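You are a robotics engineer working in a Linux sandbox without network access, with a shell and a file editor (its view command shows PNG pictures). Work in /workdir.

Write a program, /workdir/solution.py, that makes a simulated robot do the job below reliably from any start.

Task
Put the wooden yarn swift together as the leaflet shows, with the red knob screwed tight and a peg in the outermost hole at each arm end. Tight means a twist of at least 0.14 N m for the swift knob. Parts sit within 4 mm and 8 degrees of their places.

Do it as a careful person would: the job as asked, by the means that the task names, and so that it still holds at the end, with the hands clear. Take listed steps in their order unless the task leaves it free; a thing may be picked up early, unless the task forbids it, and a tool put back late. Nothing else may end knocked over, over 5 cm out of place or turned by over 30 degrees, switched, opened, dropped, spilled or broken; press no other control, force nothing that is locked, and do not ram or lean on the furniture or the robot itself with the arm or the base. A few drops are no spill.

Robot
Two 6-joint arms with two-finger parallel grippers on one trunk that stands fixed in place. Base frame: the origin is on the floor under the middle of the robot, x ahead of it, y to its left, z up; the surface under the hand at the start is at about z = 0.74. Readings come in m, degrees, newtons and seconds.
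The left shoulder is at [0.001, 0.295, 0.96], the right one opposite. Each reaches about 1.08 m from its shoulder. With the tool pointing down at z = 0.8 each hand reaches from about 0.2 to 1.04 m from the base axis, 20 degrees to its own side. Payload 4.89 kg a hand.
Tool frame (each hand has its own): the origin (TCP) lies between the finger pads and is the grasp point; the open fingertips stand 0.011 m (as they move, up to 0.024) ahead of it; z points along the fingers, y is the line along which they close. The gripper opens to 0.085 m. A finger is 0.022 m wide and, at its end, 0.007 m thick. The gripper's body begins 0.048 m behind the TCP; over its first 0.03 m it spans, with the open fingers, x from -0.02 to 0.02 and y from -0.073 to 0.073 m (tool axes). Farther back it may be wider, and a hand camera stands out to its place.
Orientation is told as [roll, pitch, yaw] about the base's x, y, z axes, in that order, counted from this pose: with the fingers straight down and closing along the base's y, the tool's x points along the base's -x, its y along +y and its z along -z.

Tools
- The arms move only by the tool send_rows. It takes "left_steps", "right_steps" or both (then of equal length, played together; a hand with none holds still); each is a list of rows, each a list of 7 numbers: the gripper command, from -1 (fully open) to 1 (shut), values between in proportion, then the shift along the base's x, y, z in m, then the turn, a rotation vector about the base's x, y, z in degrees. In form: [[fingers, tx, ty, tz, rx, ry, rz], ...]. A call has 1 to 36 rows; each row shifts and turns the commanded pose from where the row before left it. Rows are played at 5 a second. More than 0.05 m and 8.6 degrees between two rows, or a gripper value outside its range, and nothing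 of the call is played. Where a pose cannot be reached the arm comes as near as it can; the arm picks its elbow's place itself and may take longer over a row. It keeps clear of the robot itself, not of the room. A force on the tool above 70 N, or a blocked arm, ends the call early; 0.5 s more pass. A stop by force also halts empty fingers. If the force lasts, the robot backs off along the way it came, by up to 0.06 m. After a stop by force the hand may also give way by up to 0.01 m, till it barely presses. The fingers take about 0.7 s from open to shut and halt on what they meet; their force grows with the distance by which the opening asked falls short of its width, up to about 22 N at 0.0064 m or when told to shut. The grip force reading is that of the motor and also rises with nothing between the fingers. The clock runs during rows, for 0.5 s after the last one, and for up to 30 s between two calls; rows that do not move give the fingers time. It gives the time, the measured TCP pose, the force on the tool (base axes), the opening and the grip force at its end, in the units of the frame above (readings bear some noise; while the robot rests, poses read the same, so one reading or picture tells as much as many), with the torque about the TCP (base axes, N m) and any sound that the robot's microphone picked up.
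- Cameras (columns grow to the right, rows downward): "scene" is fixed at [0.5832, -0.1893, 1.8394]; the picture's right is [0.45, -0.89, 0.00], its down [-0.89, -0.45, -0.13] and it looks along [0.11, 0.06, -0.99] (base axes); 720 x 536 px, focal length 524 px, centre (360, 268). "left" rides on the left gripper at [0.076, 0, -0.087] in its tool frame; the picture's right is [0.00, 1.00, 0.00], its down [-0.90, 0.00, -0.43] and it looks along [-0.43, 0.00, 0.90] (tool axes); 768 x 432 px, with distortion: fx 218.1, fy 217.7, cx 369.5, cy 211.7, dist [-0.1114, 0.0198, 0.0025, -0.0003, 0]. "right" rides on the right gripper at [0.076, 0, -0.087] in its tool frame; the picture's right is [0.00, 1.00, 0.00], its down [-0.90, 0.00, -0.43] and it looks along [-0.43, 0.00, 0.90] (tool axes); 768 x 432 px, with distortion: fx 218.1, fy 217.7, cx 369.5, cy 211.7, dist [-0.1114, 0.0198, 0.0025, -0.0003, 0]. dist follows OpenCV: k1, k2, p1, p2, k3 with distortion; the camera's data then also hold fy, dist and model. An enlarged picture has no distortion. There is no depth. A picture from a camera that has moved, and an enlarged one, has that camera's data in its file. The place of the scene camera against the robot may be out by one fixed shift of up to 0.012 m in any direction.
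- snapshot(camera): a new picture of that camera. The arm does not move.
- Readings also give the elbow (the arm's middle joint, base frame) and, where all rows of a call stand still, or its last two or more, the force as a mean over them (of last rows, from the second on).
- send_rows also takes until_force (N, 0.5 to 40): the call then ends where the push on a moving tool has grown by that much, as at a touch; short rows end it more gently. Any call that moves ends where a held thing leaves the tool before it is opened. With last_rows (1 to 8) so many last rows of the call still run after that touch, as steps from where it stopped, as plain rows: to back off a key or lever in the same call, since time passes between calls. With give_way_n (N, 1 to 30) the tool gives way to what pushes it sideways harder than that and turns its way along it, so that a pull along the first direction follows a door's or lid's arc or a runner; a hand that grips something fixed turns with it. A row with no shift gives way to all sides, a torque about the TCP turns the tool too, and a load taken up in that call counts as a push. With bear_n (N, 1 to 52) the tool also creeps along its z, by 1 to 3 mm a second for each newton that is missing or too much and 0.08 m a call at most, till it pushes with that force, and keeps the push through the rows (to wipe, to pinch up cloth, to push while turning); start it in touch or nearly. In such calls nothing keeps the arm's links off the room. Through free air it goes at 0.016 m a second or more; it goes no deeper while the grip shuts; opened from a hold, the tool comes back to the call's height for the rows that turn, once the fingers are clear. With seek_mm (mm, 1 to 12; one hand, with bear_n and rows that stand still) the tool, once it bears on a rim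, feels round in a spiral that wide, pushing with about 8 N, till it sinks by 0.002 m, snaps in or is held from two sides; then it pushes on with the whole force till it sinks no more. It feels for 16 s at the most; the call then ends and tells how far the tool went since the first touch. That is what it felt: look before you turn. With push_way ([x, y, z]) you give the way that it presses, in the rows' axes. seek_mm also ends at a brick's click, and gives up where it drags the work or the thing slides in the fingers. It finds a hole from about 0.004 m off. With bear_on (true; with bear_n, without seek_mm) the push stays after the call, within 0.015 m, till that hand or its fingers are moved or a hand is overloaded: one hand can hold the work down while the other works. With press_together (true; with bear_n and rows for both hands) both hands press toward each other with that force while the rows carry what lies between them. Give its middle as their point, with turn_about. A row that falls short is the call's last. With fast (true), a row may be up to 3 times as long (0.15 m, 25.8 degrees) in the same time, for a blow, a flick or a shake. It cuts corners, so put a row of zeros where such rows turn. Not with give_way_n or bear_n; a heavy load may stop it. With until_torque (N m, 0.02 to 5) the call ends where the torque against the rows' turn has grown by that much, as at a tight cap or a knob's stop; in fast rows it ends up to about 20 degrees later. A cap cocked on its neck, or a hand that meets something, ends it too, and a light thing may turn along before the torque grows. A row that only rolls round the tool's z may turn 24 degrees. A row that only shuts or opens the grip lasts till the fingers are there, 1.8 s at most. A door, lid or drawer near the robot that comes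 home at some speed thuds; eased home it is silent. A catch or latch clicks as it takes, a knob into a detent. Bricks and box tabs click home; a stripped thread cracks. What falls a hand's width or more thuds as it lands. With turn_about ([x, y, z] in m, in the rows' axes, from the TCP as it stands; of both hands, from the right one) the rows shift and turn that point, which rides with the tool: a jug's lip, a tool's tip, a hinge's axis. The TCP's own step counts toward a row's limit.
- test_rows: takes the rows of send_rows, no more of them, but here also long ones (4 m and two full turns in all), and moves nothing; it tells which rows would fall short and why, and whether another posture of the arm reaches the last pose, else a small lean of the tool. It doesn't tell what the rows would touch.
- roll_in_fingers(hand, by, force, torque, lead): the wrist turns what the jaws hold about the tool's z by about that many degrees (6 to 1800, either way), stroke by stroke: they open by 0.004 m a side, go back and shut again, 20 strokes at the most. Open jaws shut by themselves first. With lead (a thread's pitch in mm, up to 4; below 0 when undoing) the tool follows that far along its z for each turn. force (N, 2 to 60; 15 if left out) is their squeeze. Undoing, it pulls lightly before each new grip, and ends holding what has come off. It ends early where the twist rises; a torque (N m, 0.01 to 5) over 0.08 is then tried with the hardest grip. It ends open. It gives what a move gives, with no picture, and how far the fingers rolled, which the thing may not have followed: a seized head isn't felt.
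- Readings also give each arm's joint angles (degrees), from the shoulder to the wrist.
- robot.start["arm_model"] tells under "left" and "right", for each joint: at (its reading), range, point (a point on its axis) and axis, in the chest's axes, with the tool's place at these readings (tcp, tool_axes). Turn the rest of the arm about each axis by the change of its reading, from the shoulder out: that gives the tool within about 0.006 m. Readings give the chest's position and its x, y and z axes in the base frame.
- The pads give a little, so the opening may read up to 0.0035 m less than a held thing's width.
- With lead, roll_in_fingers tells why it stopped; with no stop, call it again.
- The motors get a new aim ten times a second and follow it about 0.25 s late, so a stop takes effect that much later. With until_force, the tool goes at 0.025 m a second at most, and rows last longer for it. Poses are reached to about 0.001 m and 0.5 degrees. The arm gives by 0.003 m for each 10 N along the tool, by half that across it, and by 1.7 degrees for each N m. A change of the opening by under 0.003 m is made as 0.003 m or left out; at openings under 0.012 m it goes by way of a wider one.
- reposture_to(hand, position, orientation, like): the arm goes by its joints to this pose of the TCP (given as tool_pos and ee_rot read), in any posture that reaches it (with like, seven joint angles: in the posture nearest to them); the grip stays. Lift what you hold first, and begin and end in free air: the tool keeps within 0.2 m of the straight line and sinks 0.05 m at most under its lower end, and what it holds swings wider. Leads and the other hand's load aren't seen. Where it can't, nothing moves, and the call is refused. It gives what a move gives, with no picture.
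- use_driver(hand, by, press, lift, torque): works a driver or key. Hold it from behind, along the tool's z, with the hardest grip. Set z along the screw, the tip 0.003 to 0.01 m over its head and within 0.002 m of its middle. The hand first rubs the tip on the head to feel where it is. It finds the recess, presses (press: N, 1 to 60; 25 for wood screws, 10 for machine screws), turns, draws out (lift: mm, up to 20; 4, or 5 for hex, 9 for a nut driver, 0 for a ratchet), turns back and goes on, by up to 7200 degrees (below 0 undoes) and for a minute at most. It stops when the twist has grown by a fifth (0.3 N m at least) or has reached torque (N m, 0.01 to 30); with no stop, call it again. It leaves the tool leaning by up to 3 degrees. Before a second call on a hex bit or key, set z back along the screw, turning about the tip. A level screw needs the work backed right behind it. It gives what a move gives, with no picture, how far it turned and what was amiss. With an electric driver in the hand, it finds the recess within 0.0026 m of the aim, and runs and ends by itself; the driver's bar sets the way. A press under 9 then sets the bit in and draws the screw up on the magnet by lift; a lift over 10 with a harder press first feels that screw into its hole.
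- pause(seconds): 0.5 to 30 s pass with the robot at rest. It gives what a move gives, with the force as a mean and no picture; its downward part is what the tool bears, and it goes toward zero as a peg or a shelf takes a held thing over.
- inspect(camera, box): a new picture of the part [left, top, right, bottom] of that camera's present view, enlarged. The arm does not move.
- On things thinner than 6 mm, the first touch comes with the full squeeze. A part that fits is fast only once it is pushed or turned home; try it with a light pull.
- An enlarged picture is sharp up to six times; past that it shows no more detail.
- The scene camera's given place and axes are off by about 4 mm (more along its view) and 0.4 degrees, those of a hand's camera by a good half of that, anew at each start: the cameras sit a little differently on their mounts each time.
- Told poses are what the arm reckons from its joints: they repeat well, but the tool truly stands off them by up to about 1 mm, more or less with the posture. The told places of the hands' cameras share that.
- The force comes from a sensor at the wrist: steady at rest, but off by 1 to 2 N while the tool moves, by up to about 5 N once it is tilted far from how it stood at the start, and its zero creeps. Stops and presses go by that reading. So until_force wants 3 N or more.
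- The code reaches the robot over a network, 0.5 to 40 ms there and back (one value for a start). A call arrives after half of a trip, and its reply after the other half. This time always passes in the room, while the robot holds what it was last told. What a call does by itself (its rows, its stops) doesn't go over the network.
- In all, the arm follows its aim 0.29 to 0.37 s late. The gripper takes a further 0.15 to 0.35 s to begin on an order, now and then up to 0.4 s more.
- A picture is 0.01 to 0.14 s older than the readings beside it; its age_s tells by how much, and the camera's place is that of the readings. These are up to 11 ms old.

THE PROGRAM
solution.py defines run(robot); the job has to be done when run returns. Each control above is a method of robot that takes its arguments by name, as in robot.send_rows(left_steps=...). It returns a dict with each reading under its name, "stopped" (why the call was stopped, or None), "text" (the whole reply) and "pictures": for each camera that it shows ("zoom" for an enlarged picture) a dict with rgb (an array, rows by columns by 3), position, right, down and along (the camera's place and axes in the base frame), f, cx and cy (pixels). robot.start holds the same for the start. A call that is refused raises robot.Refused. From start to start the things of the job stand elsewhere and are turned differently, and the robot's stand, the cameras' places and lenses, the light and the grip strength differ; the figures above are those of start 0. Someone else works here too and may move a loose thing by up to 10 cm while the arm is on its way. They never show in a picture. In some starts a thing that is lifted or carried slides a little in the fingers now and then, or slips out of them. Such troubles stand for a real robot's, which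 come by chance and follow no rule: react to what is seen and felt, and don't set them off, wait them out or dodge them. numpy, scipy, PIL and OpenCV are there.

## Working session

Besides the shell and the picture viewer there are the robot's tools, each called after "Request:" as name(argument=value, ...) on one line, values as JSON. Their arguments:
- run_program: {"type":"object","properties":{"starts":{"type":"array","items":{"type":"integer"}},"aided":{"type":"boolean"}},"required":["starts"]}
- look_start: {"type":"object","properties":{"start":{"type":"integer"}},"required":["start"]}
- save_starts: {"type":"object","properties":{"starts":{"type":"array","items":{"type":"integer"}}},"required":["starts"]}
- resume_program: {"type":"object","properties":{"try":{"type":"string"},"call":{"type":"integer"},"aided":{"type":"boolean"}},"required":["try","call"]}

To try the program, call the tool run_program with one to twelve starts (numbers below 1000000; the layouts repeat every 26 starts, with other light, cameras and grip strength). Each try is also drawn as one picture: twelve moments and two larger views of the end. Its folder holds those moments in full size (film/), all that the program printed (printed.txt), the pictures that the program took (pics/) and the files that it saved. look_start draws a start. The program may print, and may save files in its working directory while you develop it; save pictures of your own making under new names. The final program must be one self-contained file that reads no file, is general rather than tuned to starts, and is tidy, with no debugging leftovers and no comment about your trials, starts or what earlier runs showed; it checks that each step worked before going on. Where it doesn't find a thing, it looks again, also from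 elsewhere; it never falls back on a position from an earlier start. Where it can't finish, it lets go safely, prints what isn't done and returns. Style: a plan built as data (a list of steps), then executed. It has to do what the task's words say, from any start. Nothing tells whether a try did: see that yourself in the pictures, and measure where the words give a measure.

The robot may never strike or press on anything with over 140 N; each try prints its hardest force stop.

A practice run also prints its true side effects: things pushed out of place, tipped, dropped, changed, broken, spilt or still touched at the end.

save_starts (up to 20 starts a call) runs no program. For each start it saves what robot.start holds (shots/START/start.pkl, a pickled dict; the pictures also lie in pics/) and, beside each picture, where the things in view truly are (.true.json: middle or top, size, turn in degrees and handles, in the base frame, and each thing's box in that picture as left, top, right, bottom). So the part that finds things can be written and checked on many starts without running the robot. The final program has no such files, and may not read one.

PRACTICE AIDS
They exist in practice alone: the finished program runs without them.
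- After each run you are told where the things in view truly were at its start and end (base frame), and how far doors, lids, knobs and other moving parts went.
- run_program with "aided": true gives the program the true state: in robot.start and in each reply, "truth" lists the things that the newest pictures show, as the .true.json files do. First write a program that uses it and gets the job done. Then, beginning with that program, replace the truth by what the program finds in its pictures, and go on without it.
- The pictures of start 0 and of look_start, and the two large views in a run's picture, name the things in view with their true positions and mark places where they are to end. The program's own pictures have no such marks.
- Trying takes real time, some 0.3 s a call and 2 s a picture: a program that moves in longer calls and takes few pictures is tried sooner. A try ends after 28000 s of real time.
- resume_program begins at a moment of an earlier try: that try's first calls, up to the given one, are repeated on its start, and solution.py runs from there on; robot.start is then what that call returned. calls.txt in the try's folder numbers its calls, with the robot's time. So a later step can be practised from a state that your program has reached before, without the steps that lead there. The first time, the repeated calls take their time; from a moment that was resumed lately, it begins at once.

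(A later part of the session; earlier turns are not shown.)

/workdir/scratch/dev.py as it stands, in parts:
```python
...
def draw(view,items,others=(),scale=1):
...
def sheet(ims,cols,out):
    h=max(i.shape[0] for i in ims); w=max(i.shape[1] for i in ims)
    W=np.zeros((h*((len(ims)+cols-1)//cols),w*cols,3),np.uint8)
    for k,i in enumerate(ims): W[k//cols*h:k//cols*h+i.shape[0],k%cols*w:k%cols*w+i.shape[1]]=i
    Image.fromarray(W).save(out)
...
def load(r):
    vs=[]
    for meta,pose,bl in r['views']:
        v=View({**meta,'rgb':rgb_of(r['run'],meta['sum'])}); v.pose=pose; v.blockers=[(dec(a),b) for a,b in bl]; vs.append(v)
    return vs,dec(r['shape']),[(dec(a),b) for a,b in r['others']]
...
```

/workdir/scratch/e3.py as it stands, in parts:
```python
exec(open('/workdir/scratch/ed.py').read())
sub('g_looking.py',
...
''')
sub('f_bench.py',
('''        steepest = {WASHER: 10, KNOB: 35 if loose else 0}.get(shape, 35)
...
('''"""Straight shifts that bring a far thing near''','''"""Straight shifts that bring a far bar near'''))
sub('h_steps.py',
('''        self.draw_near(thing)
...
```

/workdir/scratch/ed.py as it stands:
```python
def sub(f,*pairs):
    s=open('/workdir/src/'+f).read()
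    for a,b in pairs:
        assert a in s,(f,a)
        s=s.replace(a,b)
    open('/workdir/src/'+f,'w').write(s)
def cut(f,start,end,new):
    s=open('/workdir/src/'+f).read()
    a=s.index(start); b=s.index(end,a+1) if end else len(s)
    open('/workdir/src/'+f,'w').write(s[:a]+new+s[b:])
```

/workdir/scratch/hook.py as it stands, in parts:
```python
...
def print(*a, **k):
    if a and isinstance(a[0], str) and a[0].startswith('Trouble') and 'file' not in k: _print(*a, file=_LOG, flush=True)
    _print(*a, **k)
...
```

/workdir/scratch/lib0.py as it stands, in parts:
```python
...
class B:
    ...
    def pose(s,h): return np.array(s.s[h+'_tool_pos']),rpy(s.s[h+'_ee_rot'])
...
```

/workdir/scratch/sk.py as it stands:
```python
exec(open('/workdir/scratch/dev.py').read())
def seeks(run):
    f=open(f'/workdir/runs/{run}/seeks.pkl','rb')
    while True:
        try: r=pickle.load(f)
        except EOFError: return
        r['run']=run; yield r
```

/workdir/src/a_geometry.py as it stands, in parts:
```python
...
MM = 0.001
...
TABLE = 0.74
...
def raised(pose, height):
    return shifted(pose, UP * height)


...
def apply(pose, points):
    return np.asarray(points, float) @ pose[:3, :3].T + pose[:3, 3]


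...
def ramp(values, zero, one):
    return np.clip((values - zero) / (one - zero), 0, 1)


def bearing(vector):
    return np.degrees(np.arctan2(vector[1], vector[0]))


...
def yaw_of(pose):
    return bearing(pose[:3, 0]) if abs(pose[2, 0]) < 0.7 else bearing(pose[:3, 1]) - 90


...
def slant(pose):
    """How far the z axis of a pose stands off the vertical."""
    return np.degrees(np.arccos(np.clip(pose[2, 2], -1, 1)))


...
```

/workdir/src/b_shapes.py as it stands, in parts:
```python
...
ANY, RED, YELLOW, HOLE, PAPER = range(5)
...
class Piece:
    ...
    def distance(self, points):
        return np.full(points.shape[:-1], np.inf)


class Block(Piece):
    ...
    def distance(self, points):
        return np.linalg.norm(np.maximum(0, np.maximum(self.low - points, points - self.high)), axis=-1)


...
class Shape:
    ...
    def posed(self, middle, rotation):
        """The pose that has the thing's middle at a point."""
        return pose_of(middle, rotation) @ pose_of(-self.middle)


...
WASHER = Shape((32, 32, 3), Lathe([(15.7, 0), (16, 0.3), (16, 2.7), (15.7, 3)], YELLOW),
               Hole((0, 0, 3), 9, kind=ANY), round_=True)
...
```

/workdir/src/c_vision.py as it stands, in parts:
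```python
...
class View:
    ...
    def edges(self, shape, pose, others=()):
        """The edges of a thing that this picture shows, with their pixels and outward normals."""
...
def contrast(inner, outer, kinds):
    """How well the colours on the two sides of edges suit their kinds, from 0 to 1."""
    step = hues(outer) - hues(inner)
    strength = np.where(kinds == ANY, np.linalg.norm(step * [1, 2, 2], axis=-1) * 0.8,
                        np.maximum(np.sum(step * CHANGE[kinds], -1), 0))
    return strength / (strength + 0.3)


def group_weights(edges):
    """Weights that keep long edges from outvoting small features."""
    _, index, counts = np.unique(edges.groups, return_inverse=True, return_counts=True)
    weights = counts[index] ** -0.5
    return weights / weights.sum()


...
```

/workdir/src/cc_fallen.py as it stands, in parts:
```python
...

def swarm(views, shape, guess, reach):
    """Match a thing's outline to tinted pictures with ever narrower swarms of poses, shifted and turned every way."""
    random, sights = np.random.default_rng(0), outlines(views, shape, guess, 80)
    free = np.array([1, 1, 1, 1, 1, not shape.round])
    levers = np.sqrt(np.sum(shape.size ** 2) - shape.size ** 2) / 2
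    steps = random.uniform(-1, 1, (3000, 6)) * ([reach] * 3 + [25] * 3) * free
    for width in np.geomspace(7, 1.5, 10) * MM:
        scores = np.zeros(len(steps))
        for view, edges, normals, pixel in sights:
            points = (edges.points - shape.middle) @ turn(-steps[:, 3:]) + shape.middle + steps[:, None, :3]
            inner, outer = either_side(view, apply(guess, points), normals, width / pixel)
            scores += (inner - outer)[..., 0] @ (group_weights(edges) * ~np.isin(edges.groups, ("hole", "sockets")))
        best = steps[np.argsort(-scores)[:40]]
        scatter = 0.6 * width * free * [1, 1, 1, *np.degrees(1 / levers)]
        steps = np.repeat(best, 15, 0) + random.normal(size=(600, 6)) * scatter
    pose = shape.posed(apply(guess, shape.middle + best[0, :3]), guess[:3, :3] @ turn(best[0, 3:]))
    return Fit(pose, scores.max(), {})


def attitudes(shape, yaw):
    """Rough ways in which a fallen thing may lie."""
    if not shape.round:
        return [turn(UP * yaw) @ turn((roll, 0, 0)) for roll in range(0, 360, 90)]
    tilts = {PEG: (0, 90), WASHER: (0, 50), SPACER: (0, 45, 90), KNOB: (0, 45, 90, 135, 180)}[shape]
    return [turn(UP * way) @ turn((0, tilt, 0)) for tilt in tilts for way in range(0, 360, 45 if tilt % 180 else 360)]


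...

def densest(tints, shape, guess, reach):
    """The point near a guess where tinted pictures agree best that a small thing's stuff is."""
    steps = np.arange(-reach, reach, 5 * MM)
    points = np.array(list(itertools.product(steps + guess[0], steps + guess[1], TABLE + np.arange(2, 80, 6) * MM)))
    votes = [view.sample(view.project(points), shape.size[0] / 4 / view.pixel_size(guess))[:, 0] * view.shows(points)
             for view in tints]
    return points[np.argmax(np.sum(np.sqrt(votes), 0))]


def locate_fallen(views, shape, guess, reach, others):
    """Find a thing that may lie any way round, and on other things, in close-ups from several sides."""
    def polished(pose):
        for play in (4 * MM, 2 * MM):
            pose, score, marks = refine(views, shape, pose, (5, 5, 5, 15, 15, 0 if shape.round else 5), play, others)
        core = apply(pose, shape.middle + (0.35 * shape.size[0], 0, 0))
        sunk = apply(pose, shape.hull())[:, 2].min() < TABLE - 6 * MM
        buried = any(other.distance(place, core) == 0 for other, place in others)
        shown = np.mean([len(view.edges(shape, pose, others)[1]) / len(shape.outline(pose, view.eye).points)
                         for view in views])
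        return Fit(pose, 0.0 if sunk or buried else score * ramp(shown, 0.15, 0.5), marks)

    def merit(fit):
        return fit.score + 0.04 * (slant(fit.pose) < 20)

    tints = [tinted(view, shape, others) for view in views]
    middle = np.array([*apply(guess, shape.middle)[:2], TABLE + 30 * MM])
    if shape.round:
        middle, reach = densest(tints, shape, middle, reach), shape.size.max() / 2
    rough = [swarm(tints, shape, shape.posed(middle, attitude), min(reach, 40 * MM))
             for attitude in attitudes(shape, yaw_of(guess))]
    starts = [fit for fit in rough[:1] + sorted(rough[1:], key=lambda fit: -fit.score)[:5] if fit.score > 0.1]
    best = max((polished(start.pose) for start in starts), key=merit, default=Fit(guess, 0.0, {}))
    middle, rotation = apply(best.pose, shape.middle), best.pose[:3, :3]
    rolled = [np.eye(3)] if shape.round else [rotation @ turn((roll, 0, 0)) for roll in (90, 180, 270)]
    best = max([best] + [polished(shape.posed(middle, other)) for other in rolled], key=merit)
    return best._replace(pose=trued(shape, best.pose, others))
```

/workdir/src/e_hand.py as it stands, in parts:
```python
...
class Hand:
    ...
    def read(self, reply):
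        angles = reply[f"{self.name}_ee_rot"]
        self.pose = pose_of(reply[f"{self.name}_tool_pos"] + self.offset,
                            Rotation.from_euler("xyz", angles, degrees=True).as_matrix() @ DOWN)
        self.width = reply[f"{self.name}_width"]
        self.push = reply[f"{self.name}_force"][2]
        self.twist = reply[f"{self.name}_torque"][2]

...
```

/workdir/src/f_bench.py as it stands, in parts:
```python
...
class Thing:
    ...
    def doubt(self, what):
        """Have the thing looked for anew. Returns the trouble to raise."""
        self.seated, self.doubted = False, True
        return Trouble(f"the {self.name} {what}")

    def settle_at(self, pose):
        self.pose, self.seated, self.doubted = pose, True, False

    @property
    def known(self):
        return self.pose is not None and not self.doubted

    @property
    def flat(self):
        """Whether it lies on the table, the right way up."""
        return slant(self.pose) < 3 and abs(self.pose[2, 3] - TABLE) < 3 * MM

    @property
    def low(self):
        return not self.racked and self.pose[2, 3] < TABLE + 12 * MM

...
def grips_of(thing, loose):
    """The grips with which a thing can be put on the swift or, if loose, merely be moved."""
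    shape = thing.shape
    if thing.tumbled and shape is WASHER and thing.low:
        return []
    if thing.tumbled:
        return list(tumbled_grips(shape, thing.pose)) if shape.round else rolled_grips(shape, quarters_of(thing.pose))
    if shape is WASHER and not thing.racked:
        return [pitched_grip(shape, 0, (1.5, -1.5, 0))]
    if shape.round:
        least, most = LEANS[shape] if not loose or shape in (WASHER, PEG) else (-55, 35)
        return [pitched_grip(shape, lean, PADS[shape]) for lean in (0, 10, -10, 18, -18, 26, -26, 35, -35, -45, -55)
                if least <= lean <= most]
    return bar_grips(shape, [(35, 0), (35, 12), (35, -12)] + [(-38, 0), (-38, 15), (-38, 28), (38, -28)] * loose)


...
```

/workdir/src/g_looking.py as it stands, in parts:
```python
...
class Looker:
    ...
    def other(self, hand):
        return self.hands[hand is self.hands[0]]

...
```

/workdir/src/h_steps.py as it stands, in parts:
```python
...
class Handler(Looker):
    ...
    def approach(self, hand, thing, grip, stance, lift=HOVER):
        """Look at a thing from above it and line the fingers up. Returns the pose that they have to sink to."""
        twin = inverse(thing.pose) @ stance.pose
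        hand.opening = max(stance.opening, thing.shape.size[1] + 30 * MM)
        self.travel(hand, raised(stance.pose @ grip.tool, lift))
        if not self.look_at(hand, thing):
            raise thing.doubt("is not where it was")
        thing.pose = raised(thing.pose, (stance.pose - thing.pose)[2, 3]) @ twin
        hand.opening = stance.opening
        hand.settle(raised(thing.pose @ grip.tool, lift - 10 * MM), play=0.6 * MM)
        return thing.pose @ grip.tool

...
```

View /workdir/scratch/a.png

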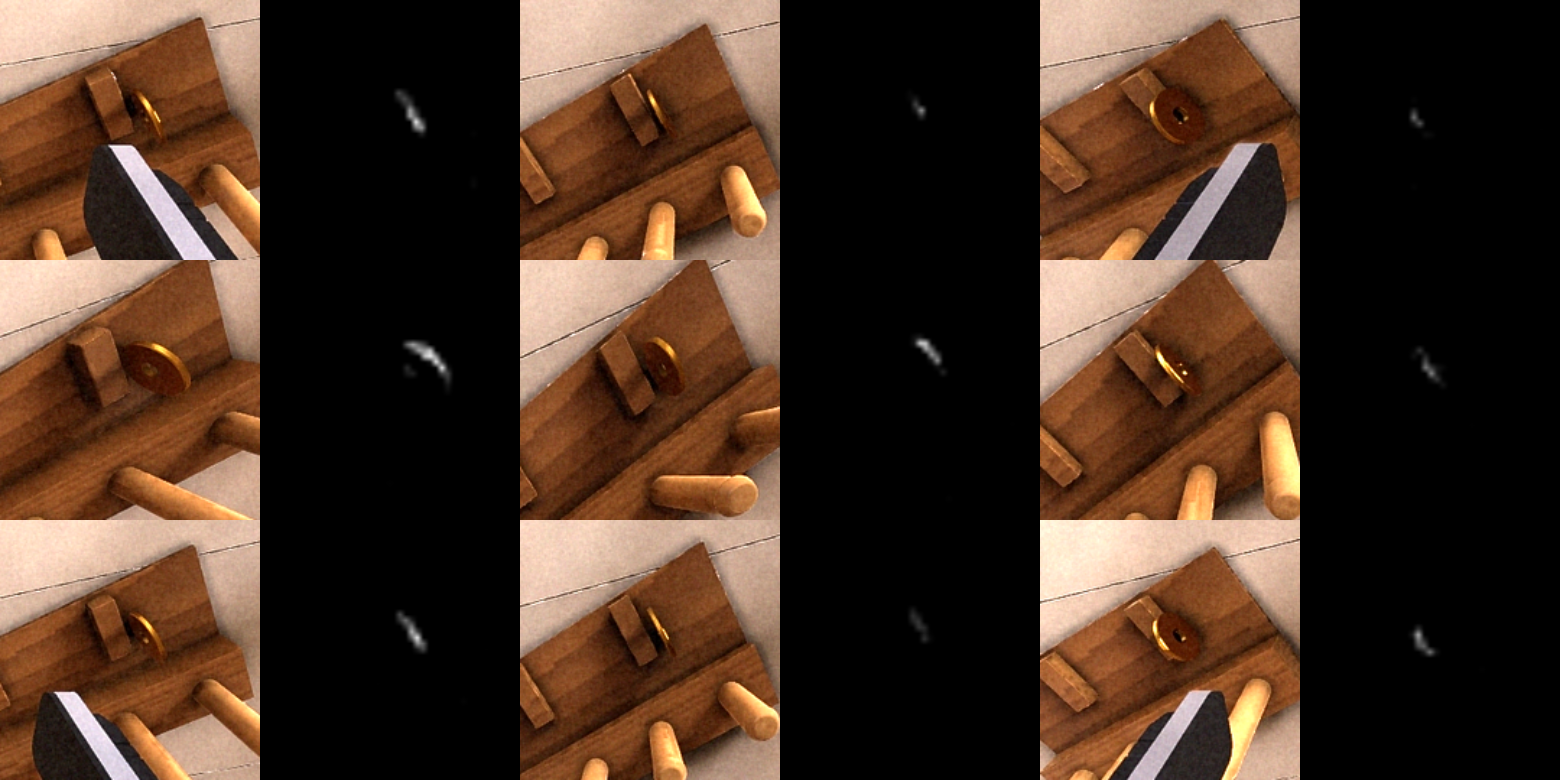

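```bash
cd /workdir; cp -r src backups/src_064; cat > /tmp/e.py <<'EOF'
exec(open('/workdir/scratch/ed.py').read())
sub('h_steps.py',('''        thing.pose = raised(thing.pose, (stance.pose - thing.pose)[2, 3]) @ twin
''','''        thing.pose = raised(thing.pose @ twin, (stance.pose - thing.pose @ twin)[2, 3])
'''))
sub('cc_fallen.py',('''def swarm(views, shape, guess, reach):
    """Match a thing's outline to tinted pictures with ever narrower swarms of poses, shifted and turned every way."""
''','''def tint_steps(inner, outer, edges):
    return (inner - outer)[..., 0] * ~np.isin(edges.groups, ("hole", "sockets"))


def colour_steps(inner, outer, edges):
    return contrast(inner, outer, np.full_like(edges.kinds, ANY))


def swarm(views, shape, guess, reach, measure, widest):
    """Match a thing's outline to some pictures with ever narrower swarms of poses, shifted and turned every way."""
'''),('np.geomspace(7, 1.5, 10) * MM','np.geomspace(widest, widest / 4.7, 10)'),
('''(inner - outer)[..., 0] @ (group_weights(edges) * ~np.isin(edges.groups, ("hole", "sockets")))''','''measure(inner, outer, edges) @ group_weights(edges)'''),
('WASHER: (0, 50)','WASHER: (0, 45, 90)'),
('''        core = apply(pose, shape.middle + (0.35 * shape.size[0], 0, 0))
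        sunk = apply(pose, shape.hull())[:, 2].min() < TABLE - 6 * MM
        buried = any(other.distance(place, core) == 0 for other, place in others)
''',''),
('0.0 if sunk or buried else score * ramp(shown, 0.15, 0.5)','score * ramp(shown, 0.15, 0.5) * can_rest(shape, pose, others)'),
('''def densest(''','''def can_rest(shape, pose, others):
    """Whether a thing in some pose touches the table or another thing, without lying inside either."""
    hull, core = apply(pose, shape.hull()), apply(pose, shape.middle + (0.35 * shape.size[0], 0, 0))
    gap = min([hull[:, 2].min() - TABLE] + [other.distance(place, hull).min() for other, place in others])
    return -6 * MM < gap < 12 * MM and all(other.distance(place, core) > 0 for other, place in others)


def densest('''),
('''    rough = [swarm(tints, shape, shape.posed(middle, attitude), min(reach, 40 * MM))
             for attitude in attitudes(shape, yaw_of(guess))]
    starts = [fit for fit in rough[:1] + sorted(rough[1:], key=lambda fit: -fit.score)[:5] if fit.score > 0.1]
''','''    starts = []
    for pictures, *how in [(tints, tint_steps, 7 * MM)] + [(views, colour_steps, 3 * MM)] * (shape is WASHER):
        rough = [swarm(pictures, shape, shape.posed(middle, attitude), min(reach, 40 * MM), *how)
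                 for attitude in attitudes(shape, yaw_of(guess))]
        starts += [fit for fit in rough[:1] + sorted(rough[1:], key=lambda fit: -fit.score)[:5] if fit.score > 0.1]
'''))
EOF
python /tmp/e.py; cat > scratch/t47.py <<'EOF'
exec(open('/workdir/scratch/sk.py').read())
import os
name,part=sys.argv[1],int(sys.argv[2]); runs=sys.argv[3:] or [p.split('/')[-2] for p in sorted(glob.glob('/workdir/runs/*/seeks.pkl')) if os.path.getsize(p)]
def ps(f,sh): return f"{apply(f[0],sh.middle)*1000} tilt {slant(f[0]):.0f}/{bearing(f[0][:3,2]):.0f} {f[1]:.2f}" if f[0] is not None else 'none'
k=0
for run in runs:
    for r in seeks(run):
        if name!='ALL' and r['shape']!=name: continue
        k+=1
        if part<2 and k%2!=part: continue
        try: vs,sh,ot=load(r)
        except Exception as e: continue
        t=time.time(); f=locate_fallen(vs,sh,r['guess'],r['reach'],ot)
        print(run,r['n'],r['shape'],'old',ps(r['fit'],sh),'| new',ps(f,sh),f'{time.time()-t:.0f}s',flush=True)
EOF
export OMP_NUM_THREADS=1; (python scratch/t47.py WASHER 0 064_start83 > /tmp/a.txt & python scratch/t47.py WASHER 1 064_start83 > /tmp/b.txt; wait); sort -k2 -n /tmp/a.txt /tmp/b.txt
```

```text
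064_start83 8 WASHER old [ 755.  -422.5  741.5] tilt 0/0 0.00 | new [ 780.28 -433.45  778.05] tilt 87/117 0.82 10s
064_start83 9 WASHER old [ 797.5 -565.   741.5] tilt 0/0 0.00 | new [ 762.25 -450.93  777.76] tilt 73/127 0.49 10s
064_start83 10 WASHER old [ 771.07 -454.63  755.5 ] tilt 0/0 0.00 | new [ 775.44 -437.75  756.01] tilt 89/109 0.79 10s
064_start83 11 WASHER old [ 771.07 -454.63  755.5 ] tilt 0/0 0.00 | new [ 774.34 -438.37  760.11] tilt 89/108 0.85 10s
064_start83 15 WASHER old [ 755.29 -430.84  744.81] tilt 12/-144 0.63 | new [ 774.44 -435.76  756.07] tilt 83/115 0.82 11s
064_start83 16 WASHER old [ 797.5 -570.   741.5] tilt 0/0 0.00 | new [ 761.29 -448.77  785.75] tilt 18/35 0.00 11s
064_start83 17 WASHER old [ 771.07 -454.63  755.5 ] tilt 0/0 0.00 | new [ 775.48 -439.81  756.01] tilt 90/-65 0.77 11s
064_start83 18 WASHER old [ 755.87 -432.25  744.51] tilt 11/-122 0.66 | new [ 776.36 -438.59  756.02] tilt 89/114 0.78 10s
064_start83 26 WASHER old [ 760.  -420.   741.5] tilt 0/0 0.00 | new [ 774.45 -436.08  761.16] tilt 84/113 0.86 11s
064_start83 27 WASHER old [ 757.18 -435.13  744.22] tilt 10/-156 0.64 | new [ 775.55 -439.34  756.07] tilt 85/-74 0.82 10s
064_start83 28 WASHER old [ 760.51 -455.41  792.66] tilt 71/128 0.72 | new [ 765.8  -461.61  797.48] tilt 13/31 0.00 11s
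064_start83 37 WASHER old [ 757.5 -425.   741.5] tilt 0/0 0.00 | new [ 774.64 -438.43  760.07] tilt 89/108 0.80 10s
064_start83 38 WASHER old [ 758.41 -445.41  789.29] tilt 15/20 0.60 | new [ 776.64 -439.05  756.05] tilt 87/-66 0.83 10s
064_start83 39 WASHER old [ 797.5 -565.   741.5] tilt 0/0 0.00 | new [ 764.73 -455.39  787.63] tilt 10/55 0.00 11s
064_start83 40 WASHER old [ 759.97 -445.69  789.48] tilt 7/38 0.66 | new [ 776.16 -439.27  756.04] tilt 88/-68 0.72 10s
064_start83 49 WASHER old [ 775.  -417.5  741.5] tilt 0/0 0.00 | new [ 775.76 -439.72  756.06] tilt 83/-74 0.77 11s
064_start83 50 WASHER old [ 747.39 -450.08  792.84] tilt 8/-39 0.52 | new [ 775.53 -438.6   756.02] tilt 89/108 0.56 10s
064_start83 51 WASHER old [ 797.5 -567.5  741.5] tilt 0/0 0.00 | new [ 760.18 -449.01  785.26] tilt 11/23 0.00 10s
064_start83 52 WASHER old [ 746.79 -448.03  794.71] tilt 8/-56 0.55 | new [ 778.24 -443.78  752.22] tilt 22/-109 0.00 10s
064_start83 61 WASHER old [ 754.23 -425.41  744.15] tilt 10/174 0.58 | new [ 774.   -436.35  760.6 ] tilt 83/113 0.84 10s
064_start83 62 WASHER old [ 750.12 -432.16  795.34] tilt 4/83 0.62 | new [ 776.1  -439.84  757.44] tilt 18/-105 0.68 10s
064_start83 63 WASHER old [ 762.43 -450.99  779.29] tilt 67/123 0.66 | new [ 762.62 -450.94  779.27] tilt 67/123 0.69 11s
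064_start83 64 WASHER old [ 762.67 -453.39  778.22] tilt 14/55 0.59 | new [ 778.68 -444.2   748.01] tilt 25/113 0.00 10s
064_start83 73 WASHER old [ 755.  -422.5  741.5] tilt 0/0 0.00 | new [ 774.8  -438.52  760.06] tilt 90/108 0.78 10s
064_start83 74 WASHER old [ 795.  -565.   741.5] tilt 0/0 0.00 | new [ 762.41 -447.26  786.81] tilt 7/122 0.00 10s
064_start83 75 WASHER old [ 760.58 -452.71  778.94] tilt 6/1 0.58 | new [ 777.55 -443.52  753.61] tilt 18/-114 0.64 9s
064_start83 76 WASHER old [ 762.45 -452.75  778.36] tilt 9/11 0.63 | new [ 775.44 -440.16  756.05] tilt 87/-68 0.74 10s
064_start83 85 WASHER old [ 784.25 -442.23  754.46] tilt 33/82 1.00 | new [ 784.28 -442.24  754.45] tilt 33/82 1.00 11s
```

```bash
cd /workdir; cat > /tmp/e.py <<'EOF'
exec(open('/workdir/scratch/ed.py').read())
sub('f_bench.py',('''    @property
    def low(self):
        return not self.racked and self.pose[2, 3] < TABLE + 12 * MM

''',''),('''    if thing.tumbled and shape is WASHER and thing.low:''','''    if thing.tumbled and shape is WASHER and apply(thing.pose, shape.hull())[:, 2].min() < TABLE + 10 * MM:'''))
EOF
python /tmp/e.py; R=$(for p in runs/*/seeks.pkl; do [ -s $p ] && basename $(dirname $p); done | grep -v 064_start83 | tr '\n' ' '); echo $R; export OMP_NUM_THREADS=1; (timeout 570 python scratch/t47.py ALL 0 $R > /tmp/a.txt 2>&1 & timeout 570 python scratch/t47.py ALL 1 $R > /tmp/b.txt 2>&1; wait); sort -k1,1 -k2,2n /tmp/a.txt /tmp/b.txt
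```

```text
042_start13 042_start23 042_start24 042_start25 042_start26 042_start27 042_start28 042_start29 042_start31 042_start32 042_start4 042_start7 043_start26 045_start29 046_start23 047_start32 048_start31 049_start25 050_start32 051_start32 052_start32 053_start32 054_start32 055_start32 056_start40 056_start42 056_start44 056_start47 057_start53 057_start57 057_start58 057_start59 057_start61 059_start56 060_start65 060_start66 060_start70 060_start72 060_start74 063_start77 063_start81 063_start83
042_start13 88 PIN_FOOT old [ 789.26 -170.15  752.  ] tilt 0/0 0.86 | new [ 789.26 -170.15  752.  ] tilt 0/0 0.86 5s
042_start13 109 CROSS_FOOT old [800.02  -0.97 763.68] tilt 4/8 0.97 | new [800.02  -0.97 763.69] tilt 4/8 0.97 4s
042_start13 157 SPACER old [774.8  -10.83 751.  ] tilt 0/0 0.95 | new [774.8  -10.83 751.  ] tilt 0/0 0.95 5s
042_start13 186 WASHER old [698.2  -63.11 747.41] tilt 22/-4 0.58 | new [698.44 -61.05 741.5 ] tilt 0/0 0.96 11s
042_start13 200 WASHER old [698.31 -61.04 741.5 ] tilt 0/0 0.97 | new [698.3  -61.04 741.5 ] tilt 0/0 0.98 11s
042_start13 221 LOWER_ARM old [ 673.99 -143.93  773.82] tilt 180/45 0.93 | new [ 673.96 -143.54  773.  ] tilt 0/0 0.99 5s
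042_start13 231 LOWER_ARM old [ 673.87 -143.57  773.  ] tilt 0/0 0.98 | new [ 673.87 -143.55  773.  ] tilt 0/0 0.98 5s
042_start13 267 UPPER_ARM old [ 814.29 -601.47  769.43] tilt 5/-163 0.95 | new [ 814.29 -601.47  769.43] tilt 5/-163 0.95 4s
042_start23 80 CROSS_FOOT old [946.84 177.74 752.  ] tilt 0/0 0.95 | new [946.84 177.74 752.  ] tilt 0/0 0.95 4s
042_start23 106 PIN_FOOT old [779.17 -76.91 752.  ] tilt 0/0 0.91 | new [779.17 -76.91 752.  ] tilt 0/0 0.91 5s
042_start23 127 CROSS_FOOT old [759.61 -22.86 764.63] tilt 3/19 0.96 | new [759.61 -22.86 764.63] tilt 3/19 0.96 4s
042_start23 175 SPACER old [822.58   1.45 760.81] tilt 90/-66 0.97 | new [822.58   1.45 760.81] tilt 90/-66 0.97 5s
042_start23 193 SPACER old [830.76  71.43 760.8 ] tilt 90/-121 0.85 | new [830.77  71.42 760.8 ] tilt 90/-121 0.85 5s
042_start23 207 SPACER old [830.63  71.36 760.87] tilt 90/59 0.80 | new [830.61  71.42 760.81] tilt 90/-121 0.81 5s
042_start23 253 WASHER old [ 811.01 -150.47  700.37] tilt 66/35 0.67 | new [ 798.43 -155.49  765.5 ] tilt 0/0 0.92 12s
042_start23 267 WASHER old [ 791.8  -159.32  760.12] tilt 68/-157 0.53 | new [ 798.51 -155.51  765.5 ] tilt 0/0 0.95 12s
042_start23 282 WASHER old [ 792.27 -157.22  758.09] tilt 90/-167 0.51 | new [ 798.39 -155.42  765.5 ] tilt 0/0 0.94 12s
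042_start23 296 WASHER old [ 795.17 -161.49  749.58] tilt 62/36 0.52 | new [ 798.46 -155.39  765.5 ] tilt 0/0 0.93 11s
042_start24 135 WASHER old [ 743.56 -263.51  748.69] tilt 27/31 0.56 | new [ 743.79 -265.81  741.5 ] tilt 0/0 0.91 11s
042_start24 144 WASHER old [ 744.42 -279.4   739.06] tilt 53/-174 0.54 | new [ 748.13 -278.85  741.5 ] tilt 0/0 0.93 12s
042_start24 153 WASHER old [ 746.9  -282.86  744.54] tilt 55/-146 0.57 | new [ 750.08 -278.8   741.5 ] tilt 0/0 0.93 12s
042_start24 162 WASHER old [ 744.56 -272.29  750.16] tilt 68/148 0.49 | new [ 749.77 -278.69  741.5 ] tilt 0/0 0.94 11s
042_start25 135 WASHER old [ 761.32 -348.82  742.69] tilt 16/172 0.69 | new [ 752.78 -335.99  756.07] tilt 84/-64 0.37 13s
042_start25 144 WASHER old [ 761.   -352.71  741.5 ] tilt 0/0 0.94 | new [ 761.  -352.7  741.5] tilt 0/0 0.94 13s
042_start25 165 KNOB old [881.6  141.33 753.  ] tilt 0/0 0.91 | new [881.6  141.32 753.  ] tilt 0/0 0.91 7s
042_start25 187 PEG old [ 839.67 -558.65  758.48] tilt 102/4 0.98 | new [ 839.67 -558.65  758.49] tilt 102/4 0.97 5s
042_start25 210 PEG old [618.31 105.87 748.33] tilt 90/98 0.99 | new [618.3  105.88 748.31] tilt 90/98 0.99 5s
042_start26 85 PIN_FOOT old [ 764.7  -131.02  752.  ] tilt 0/0 0.93 | new [ 764.7  -131.02  752.  ] tilt 0/0 0.93 5s
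042_start26 108 CROSS_FOOT old [776.35  68.27 752.67] tilt 179/-88 0.92 | new [776.35  68.27 752.67] tilt 179/-88 0.92 4s
042_start26 124 CROSS_FOOT old [776.56  68.24 752.59] tilt 179/-83 0.93 | new [776.56  68.24 752.59] tilt 179/-83 0.93 4s
042_start26 140 CROSS_FOOT old [776.44  68.29 752.79] tilt 179/-81 0.91 | new [776.44  68.29 752.79] tilt 179/-81 0.91 4s
042_start26 156 CROSS_FOOT old [776.39  68.36 752.68] tilt 179/-91 0.92 | new [776.39  68.36 752.68] tilt 179/-90 0.92 4s
042_start27 91 CROSS_FOOT old [911.83 177.09 752.  ] tilt 0/0 0.92 | new [911.82 177.09 752.  ] tilt 0/0 0.92 4s
042_start27 116 SPACER old [ 682.95 -286.79  751.  ] tilt 0/0 0.90 | new [ 682.95 -286.79  751.  ] tilt 0/0 0.90 6s
042_start27 141 WASHER old [ 815.08 -308.59  741.5 ] tilt 0/0 1.00 | new [ 815.08 -308.6   741.5 ] tilt 0/0 1.00 12s
042_start27 162 LOWER_ARM old [696.65 124.16 760.66] tilt 176/-134 0.86 | new [696.63 124.44 761.07] tilt 5/42 0.89 5s
042_start27 172 LOWER_ARM old [696.85 124.47 761.07] tilt 5/44 0.91 | new [696.86 124.44 761.02] tilt 5/44 0.91 5s
042_start27 208 UPPER_ARM old [ 675.15 -140.03  800.31] tilt 171/-0 0.72 | new [ 675.03 -139.8   800.42] tilt 9/180 0.98 5s
042_start27 216 UPPER_ARM old [ 675.21 -139.94  800.24] tilt 171/-0 0.72 | new [ 675.07 -139.7   800.39] tilt 9/180 0.97 5s
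042_start27 224 UPPER_ARM old [ 675.12 -139.93  800.34] tilt 171/-0 0.72 | new [ 675.04 -139.72  800.32] tilt 9/180 0.98 5s
042_start27 232 UPPER_ARM old [ 674.92 -139.76  800.46] tilt 9/-180 0.98 | new [ 674.92 -139.76  800.46] tilt 9/-180 0.98 5s
042_start28 135 WASHER old [ 764.43 -394.46  741.5 ] tilt 0/0 0.94 | new [ 764.44 -394.46  741.5 ] tilt 0/0 0.95 12s
042_start28 144 WASHER old [ 764.16 -394.5   741.5 ] tilt 0/0 0.96 | new [ 764.15 -394.51  741.5 ] tilt 0/0 0.96 12s
042_start28 165 KNOB old [822.71 270.53 753.  ] tilt 0/0 0.87 | new [822.71 270.53 753.  ] tilt 0/0 0.87 7s
042_start28 187 PEG old [ 847.72 -319.37  748.43] tilt 90/91 0.99 | new [ 847.72 -319.37  748.43] tilt 90/91 0.99 5s
042_start28 206 PEG old [583.96  74.01 748.19] tilt 90/107 0.98 | new [583.96  74.02 748.18] tilt 90/107 0.98 5s
042_start29 90 PIN_FOOT old [ 807.9  -194.94  752.  ] tilt 0/0 0.90 | new [ 807.9  -194.94  752.  ] tilt 0/0 0.90 5s
042_start29 139 CROSS_FOOT old [781.07  79.74 752.  ] tilt 0/0 0.90 | new [780.96  79.65 752.  ] tilt 0/0 0.91 4s
042_start29 210 SPACER old [807.5   50.06 751.  ] tilt 0/0 0.90 | new [807.5   50.05 751.  ] tilt 0/0 0.90 6s
042_start29 239 WASHER old [ 740.46 -122.76  795.18] tilt 29/-59 0.60 | new [764.8  -65.54 741.5 ] tilt 0/0 0.89 11s
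042_start29 254 WASHER old [764.53 -65.97 741.5 ] tilt 0/0 0.87 | new [764.51 -65.98 741.5 ] tilt 0/0 0.89 12s
042_start29 275 LOWER_ARM old [ 743.25 -106.16  772.26] tilt 179/109 0.94 | new [ 743.5  -106.21  773.  ] tilt 0/0 0.92 4s
042_start29 285 LOWER_ARM old [ 743.91 -106.12  773.  ] tilt 0/0 0.95 | new [ 743.91 -106.12  773.  ] tilt 0/0 0.95 5s
042_start29 321 UPPER_ARM old [ 721.22 -548.21  755.15] tilt 142/36 0.46 | new [ 702.73 -523.13  755.09] tilt 142/36 0.46 5s
042_start29 322 UPPER_ARM old [ 658.74 -468.47  763.2 ] tilt 85/-144 0.57 | new [ 659.19 -468.29  755.94] tilt 89/37 0.70 5s
042_start29 330 UPPER_ARM old [ 659.57 -468.55  757.88] tilt 92/-143 0.74 | new [ 659.49 -468.47  757.98] tilt 88/37 0.74 5s
042_start29 338 UPPER_ARM old [ 718.43 -548.12  758.13] tilt 92/-143 0.45 | new [ 716.77 -546.4   758.05] tilt 89/37 0.48 5s
042_start29 339 UPPER_ARM old [ 662.36 -465.55  759.13] tilt 137/37 0.57 | new [ 659.35 -468.36  758.1 ] tilt 88/37 0.76 5s
042_start29 347 UPPER_ARM old [ 659.54 -468.69  757.87] tilt 92/-143 0.72 | new [ 659.34 -468.61  757.97] tilt 89/37 0.76 5s
042_start31 89 PIN_FOOT old [ 791.64 -165.68  752.  ] tilt 0/0 0.89 | new [ 791.64 -165.68  752.  ] tilt 0/0 0.89 5s
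042_start31 110 CROSS_FOOT old [762.41  32.59 752.  ] tilt 0/0 0.91 | new [762.41  32.58 752.  ] tilt 0/0 0.91 4s
042_start31 158 SPACER old [ 830.02 -139.62  760.85] tilt 90/-55 0.98 | new [ 830.02 -139.62  760.85] tilt 90/-55 0.98 5s
042_start31 172 SPACER old [ 830.14 -139.54  760.85] tilt 90/-56 0.95 | new [ 830.14 -139.55  760.85] tilt 90/-56 0.95 5s
042_start31 186 SPACER old [ 829.96 -139.6   760.82] tilt 90/-55 0.97 | new [ 829.96 -139.6   760.82] tilt 90/-55 0.97 5s
042_start31 200 SPACER old [ 830.08 -139.46  760.85] tilt 90/-55 0.97 | new [ 830.09 -139.46  760.84] tilt 90/-55 0.97 5s
042_start32 135 WASHER old [ 787.48 -298.15  741.01] tilt 60/164 0.44 | new [ 792.75 -298.47  744.43] tilt 11/91 0.92 11s
042_start32 139 WASHER old [ 784.19 -294.01  752.28] tilt 82/175 0.38 | new [ 793.03 -298.49  744.8 ] tilt 12/94 0.92 12s
042_start32 140 WASHER old [ 796.13 -293.29  748.81] tilt 76/72 0.51 | new [ 792.77 -298.34  744.44] tilt 11/97 0.89 12s
042_start32 148 WASHER old [ 799.07 -294.17  730.94] tilt 65/-135 0.43 | new [ 792.69 -298.28  745.1 ] tilt 13/94 0.93 12s
042_start32 152 WASHER old [ 799.34 -290.69  729.18] tilt 76/-123 0.46 | new [ 792.63 -298.41  744.94] tilt 13/95 0.93 12s
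042_start32 160 WASHER old [ 798.21 -291.76  732.43] tilt 14/106 0.52 | new [ 792.65 -298.48  744.85] tilt 12/92 0.93 12s
042_start32 169 WASHER old [ 792.93 -298.99  745.02] tilt 13/96 0.91 | new [ 792.94 -298.99  744.98] tilt 13/96 0.93 12s
042_start4 88 PIN_FOOT old [773.36 -85.27 752.59] tilt 180/133 0.78 | new [773.19 -85.1  752.  ] tilt 0/0 0.89 5s
042_start4 107 PIN_FOOT old [773.37 -85.16 752.67] tilt 180/145 0.74 | new [773.18 -84.96 752.  ] tilt 0/0 0.85 5s
042_start4 126 PIN_FOOT old [773.44 -85.09 752.71] tilt 180/60 0.73 | new [773.28 -84.95 752.  ] tilt 0/0 0.86 5s
042_start4 145 PIN_FOOT old [773.59 -85.02 752.  ] tilt 0/0 0.86 | new [773.58 -85.01 752.  ] tilt 0/0 0.86 5s
042_start4 192 CROSS_FOOT old [897.18 274.38 752.  ] tilt 0/0 0.94 | new [897.18 274.37 752.  ] tilt 0/0 0.94 4s
042_start4 217 SPACER old [792.97  39.51 751.  ] tilt 0/0 0.85 | new [792.98  39.51 751.  ] tilt 0/0 0.84 5s
042_start4 242 WASHER old [ 770.82 -325.95  751.31] tilt 39/104 0.49 | new [ 770.78 -328.76  741.5 ] tilt 0/0 0.87 12s
042_start4 257 WASHER old [ 771.19 -328.56  741.5 ] tilt 0/0 0.95 | new [ 771.28 -328.62  741.5 ] tilt 0/0 1.00 11s
042_start4 272 WASHER old [ 771.81 -332.81  741.5 ] tilt 0/0 0.94 | new [ 771.8  -332.82  741.5 ] tilt 0/0 0.94 11s
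042_start4 293 LOWER_ARM old [655.71  88.02 749.  ] tilt 0/0 0.97 | new [655.71  88.02 749.  ] tilt 0/0 0.97 5s
042_start4 312 UPPER_ARM old [731.81 -66.7  800.85] tilt 7/163 0.88 | new [731.82 -66.69 800.87] tilt 7/163 0.88 5s
042_start7 219 WASHER old [ 809.86 -359.67  741.5 ] tilt 0/0 0.93 | new [ 809.85 -359.67  741.5 ] tilt 0/0 0.92 12s
042_start7 240 KNOB old none | new [689.75  84.21 852.  ] tilt 0/0 0.00 5s
042_start7 241 KNOB old [847.49  19.   753.3 ] tilt 179/173 0.88 | new [847.49  19.01 753.32] tilt 179/169 0.88 7s
042_start7 251 KNOB old [838.3  201.17 757.11] tilt 90/91 0.93 | new [838.3  201.17 757.11] tilt 90/91 0.92 7s
042_start7 284 PEG old [ 884.85 -277.    748.33] tilt 90/82 0.98 | new [ 884.86 -277.    748.34] tilt 90/82 0.98 5s
042_start7 303 PEG old [621.49  59.67 748.21] tilt 90/77 0.99 | new [621.5   59.68 748.22] tilt 90/77 0.99 5s
043_start26 32 CROSS_FOOT old [776.37  68.39 752.54] tilt 180/-93 0.92 | new [776.37  68.38 752.55] tilt 180/-93 0.92 4s
043_start26 63 CROSS_FOOT old [824.92  83.44 752.71] tilt 179/-89 0.92 | new [824.92  83.44 752.71] tilt 179/-88 0.92 4s
045_start29 8 UPPER_ARM old [ 697.64 -516.05  755.  ] tilt 141/36 0.48 | new [ 690.62 -506.53  755.02] tilt 141/36 0.48 5s
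045_start29 9 UPPER_ARM old [ 658.28 -467.37  775.46] tilt 93/36 0.59 | new [ 658.68 -468.14  758.08] tilt 91/-143 0.73 5s
045_start29 10 UPPER_ARM old [ 659.47 -468.61  758.04] tilt 92/-143 0.73 | new [ 659.25 -468.46  758.24] tilt 89/37 0.73 5s
045_start29 22 UPPER_ARM old [813.07 106.78 749.66] tilt 179/-143 0.92 | new [813.07 106.78 749.66] tilt 179/-143 0.92 5s
046_start23 14 WASHER old [ 798.44 -155.64  765.5 ] tilt 0/0 0.94 | new [ 798.44 -155.64  765.5 ] tilt 0/0 0.94 12s
047_start32 8 WASHER old [ 792.68 -299.    744.29] tilt 10/87 0.95 | new [ 792.69 -298.99  744.29] tilt 10/87 0.95 11s
047_start32 17 WASHER old [ 786.48 -303.05  745.15] tilt 13/86 0.91 | new [ 786.47 -303.05  745.19] tilt 14/85 0.91 12s
047_start32 26 WASHER old [ 788.78 -303.7   745.58] tilt 15/88 0.90 | new [ 788.78 -303.7   745.57] tilt 15/88 0.90 11s
047_start32 35 WASHER old [ 790.38 -302.95  745.44] tilt 14/89 0.94 | new [ 790.4  -302.98  745.32] tilt 14/89 0.94 11s
047_start32 49 WASHER old [762.69   0.28 809.47] tilt 3/40 0.92 | new [762.7    0.25 808.5 ] tilt 0/0 0.92 11s
048_start31 14 SPACER old [ 829.8  -139.8   760.84] tilt 90/125 0.93 | new [ 829.8  -139.81  760.84] tilt 90/125 0.94 5s
048_start31 32 SPACER old [ 900.72 -255.3   760.83] tilt 90/-90 0.97 | new [ 900.72 -255.3   760.83] tilt 90/-90 0.97 5s
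048_start31 78 SPACER old [735.18 -84.01 775.  ] tilt 0/0 0.88 | new [760.47 -92.43 746.27] tilt 31/-156 0.00 5s
049_start25 14 PEG old [618.16 133.64 748.01] tilt 90/-135 0.99 | new [618.16 133.65 748.  ] tilt 90/-135 0.99 4s
050_start32 8 WASHER old [ 792.72 -299.    744.15] tilt 10/88 0.94 | new [ 792.72 -299.    744.15] tilt 10/89 0.94 11s
050_start32 17 WASHER old [ 792.76 -298.93  745.28] tilt 14/88 0.93 | new [ 792.75 -298.94  745.23] tilt 14/87 0.93 11s
050_start32 26 WASHER old [ 789.96 -300.43  745.46] tilt 14/86 0.93 | new [ 789.96 -300.43  745.47] tilt 15/86 0.93 11s
050_start32 35 WASHER old [ 787.85 -302.59  745.7 ] tilt 15/82 0.91 | new [ 787.83 -302.59  745.73] tilt 16/83 0.91 11s
050_start32 44 WASHER old [ 788.63 -302.36  745.59] tilt 15/89 0.91 | new [ 788.63 -302.35  745.56] tilt 15/91 0.90 11s
051_start32 8 WASHER old [ 792.57 -298.77  744.02] tilt 9/90 0.95 | new [ 792.56 -298.77  744.  ] tilt 9/90 0.95 11s
051_start32 17 WASHER old [ 792.34 -302.85  746.37] tilt 18/87 0.93 | new [ 792.33 -302.85  746.33] tilt 18/89 0.93 11s
051_start32 25 WASHER old [ 792.36 -302.88  745.72] tilt 15/90 0.94 | new [ 792.34 -302.89  745.65] tilt 15/92 0.94 11s
051_start32 33 WASHER old [ 792.28 -302.85  746.34] tilt 18/77 0.94 | new [ 792.3  -302.84  746.24] tilt 18/80 0.93 11s
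051_start32 41 WASHER old [ 792.48 -302.86  745.69] tilt 15/87 0.94 | new [ 792.49 -302.86  745.66] tilt 15/88 0.94 11s
052_start32 8 WASHER old [ 792.55 -298.96  744.24] tilt 10/89 0.94 | new [ 792.55 -298.96  744.26] tilt 10/89 0.94 12s
052_start32 18 WASHER old [ 792.32 -296.22  744.05] tilt 9/83 0.93 | new [ 792.31 -296.21  744.06] tilt 9/83 0.93 12s
052_start32 28 WASHER old [ 791.96 -294.87  743.99] tilt 9/88 0.92 | new [ 791.94 -294.87  743.98] tilt 9/88 0.92 12s
052_start32 38 WASHER old [ 791.89 -291.64  743.61] tilt 8/83 0.96 | new [ 791.91 -291.64  743.6 ] tilt 8/83 0.96 12s
052_start32 48 WASHER old [ 791.41 -287.46  741.5 ] tilt 0/0 0.91 | new [ 791.43 -287.46  741.5 ] tilt 0/0 0.91 13s
053_start32 8 WASHER old [ 792.63 -298.67  744.4 ] tilt 11/92 0.93 | new [ 792.64 -298.66  744.4 ] tilt 11/92 0.94 12s
053_start32 21 WASHER old [ 782.69 -241.74  741.5 ] tilt 0/0 0.93 | new [ 782.69 -241.75  741.5 ] tilt 0/0 0.93 12s
054_start32 8 WASHER old [ 792.71 -298.79  744.41] tilt 11/91 0.95 | new [ 792.7  -298.81  744.34] tilt 10/92 0.95 13s
054_start32 10 WASHER old [ 789.97 -288.8   741.5 ] tilt 0/0 0.95 | new [ 789.96 -288.8   741.5 ] tilt 0/0 0.95 13s
055_start32 8 WASHER old [762.76   0.49 808.5 ] tilt 0/0 0.96 | new [762.71   0.45 808.5 ] tilt 0/0 0.97 13s
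056_start40 98 SPACER old [ 542.31 -157.94  708.  ] tilt 9/-7 0.00 | new [ 542.37 -156.57  712.18] tilt 10/-31 0.00 6s
056_start40 99 SPACER old [613.19 -62.12 751.  ] tilt 0/0 0.91 | new [613.2  -62.12 751.  ] tilt 0/0 0.91 6s
056_start42 181 PEG old [608.68  22.8  840.  ] tilt 0/0 0.95 | new [608.68  22.8  840.  ] tilt 0/0 0.95 5s
056_start42 196 PEG old [617.68  49.73 792.1 ] tilt 36/-143 0.37 | new [609.21  23.15 829.11] tilt 0/0 0.38 5s
056_start42 197 PEG old [608.34  22.63 840.  ] tilt 0/0 0.91 | new [608.53  22.63 823.75] tilt 0/0 0.88 5s
056_start42 225 PEG old [ 727.86 -314.    748.32] tilt 90/122 0.97 | new [ 727.85 -313.99  748.32] tilt 90/122 0.97 5s
056_start44 183 PEG old [583.55  14.91 819.01] tilt 0/0 0.71 | new [582.81  14.47 850.7 ] tilt 0/0 0.63 5s
056_start44 184 PEG old [583.19  16.09 840.  ] tilt 0/0 0.92 | new [583.2   16.08 840.  ] tilt 0/0 0.91 5s
056_start47 119 UPPER_ARM old [ 625.19 -362.12  749.  ] tilt 0/0 0.95 | new [ 625.19 -362.12  749.  ] tilt 0/0 0.95 5s
056_start47 181 PEG old [ 777.14 -185.62  794.81] tilt 91/-91 0.93 | new [ 777.67 -185.15  793.76] tilt 5/-111 0.00 3s
056_start47 187 PEG old [ 797.   -168.15  761.25] tilt 6/-178 0.00 | new [ 793.69 -182.91  771.  ] tilt 11/165 0.00 3s
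056_start47 188 PEG old [ 872.84 -575.57  823.31] tilt 127/-85 0.43 | new [ 870.25 -540.7   850.64] tilt 127/-88 0.38 5s
056_start47 189 PEG old [ 872.27 -520.17  797.47] tilt 6/-129 0.38 | new [ 873.93 -581.11  810.  ] tilt 42/97 0.42 5s
056_start47 190 PEG old [ 882.5  -582.13  813.44] tilt 49/111 0.51 | new [ 877.98 -573.15  819.34] tilt 46/109 0.37 5s
056_start47 194 PEG old [ 778.31 -187.46  796.63] tilt 4/-123 0.00 | new [ 778.31 -187.46  796.63] tilt 4/-123 0.00 2s
056_start47 195 PEG old [1015.52  -10.8   810.43] tilt 92/29 0.64 | new [1017.06  -11.51  849.8 ] tilt 48/-152 0.37 5s
056_start47 196 PEG old [ 581.42 -787.64  697.57] tilt 0/0 0.00 | new [ 580.42 -787.62  699.48] tilt 4/168 0.00 5s
056_start47 197 PEG old [1022.82  -21.72  788.66] tilt 56/-168 0.77 | new [1104.94   12.04  724.23] tilt 5/-178 0.00 4s
056_start47 203 PEG old [1024.84  -16.59  806.79] tilt 89/-162 0.73 | new [1070.58   15.01  779.74] tilt 8/-161 0.00 4s
056_start47 209 PEG old [1054.07   -8.92  814.91] tilt 127/13 0.63 | new [1093.04    2.96  759.37] tilt 15/-156 0.00 4s
```

```bash
cd /workdir; cat > scratch/t48.py <<'EOF'
exec(open('/workdir/scratch/sk.py').read())
def ps(f,sh): return f"{apply(f[0],sh.middle)*1000} tilt {slant(f[0]):.0f}/{bearing(f[0][:3,2]):.0f} {f[1]:.2f}" if f[0] is not None else 'none'
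old=dict(globals()); exec(open('/workdir/backups/src_061/cc_fallen.py').read(),old)
ims=[]
for a in sys.argv[1:]:
    run,n=a.split(':'); r=next(r for r in seeks(run) if r['n']==int(n)); vs,sh,ot=load(r)
    f0=old['locate_fallen'](vs,sh,r['guess'],r['reach'],ot); f=locate_fallen(vs,sh,r['guess'],r['reach'],ot)
    print(a,'rec',ps(r['fit'],sh),'| 061',ps(f0,sh),'| new',ps(f,sh),[o for o,_ in r['others']].count(r['shape']),flush=True)
    ims+=[cv2.resize(draw(v,[(sh,r['fit'][0])],ot),(520,293)) for v in vs]
sheet(ims,3,'/workdir/scratch/a.png')
EOF
python scratch/t48.py 048_start31:78 056_start42:197 056_start44:183 056_start47:181 042_start25:135
```

```text
048_start31:78 rec [735.18 -84.01 775.  ] tilt 0/0 0.88 | 061 [735.18 -84.01 775.  ] tilt 0/0 0.88 | new [760.47 -92.43 746.27] tilt 31/-156 0.00 0
056_start42:197 rec [608.34  22.63 840.  ] tilt 0/0 0.91 | 061 [608.34  22.63 840.  ] tilt 0/0 0.91 | new [608.53  22.63 823.75] tilt 0/0 0.88 3
056_start44:183 rec [583.55  14.91 819.01] tilt 0/0 0.71 | 061 [583.55  14.91 819.01] tilt 0/0 0.39 | new [582.81  14.47 850.7 ] tilt 0/0 0.63 3
056_start47:181 rec [ 777.14 -185.62  794.81] tilt 91/-91 0.93 | 061 [ 777.11 -186.34  794.02] tilt 90/89 0.09 | new [ 777.67 -185.15  793.76] tilt 5/-111 0.00 3
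042_start25:135 rec [ 761.32 -348.82  742.69] tilt 16/172 0.69 | 061 [ 754.06 -332.87  760.43] tilt 80/-60 0.56 | new [ 752.78 -335.99  756.07] tilt 84/-64 0.37 1
```

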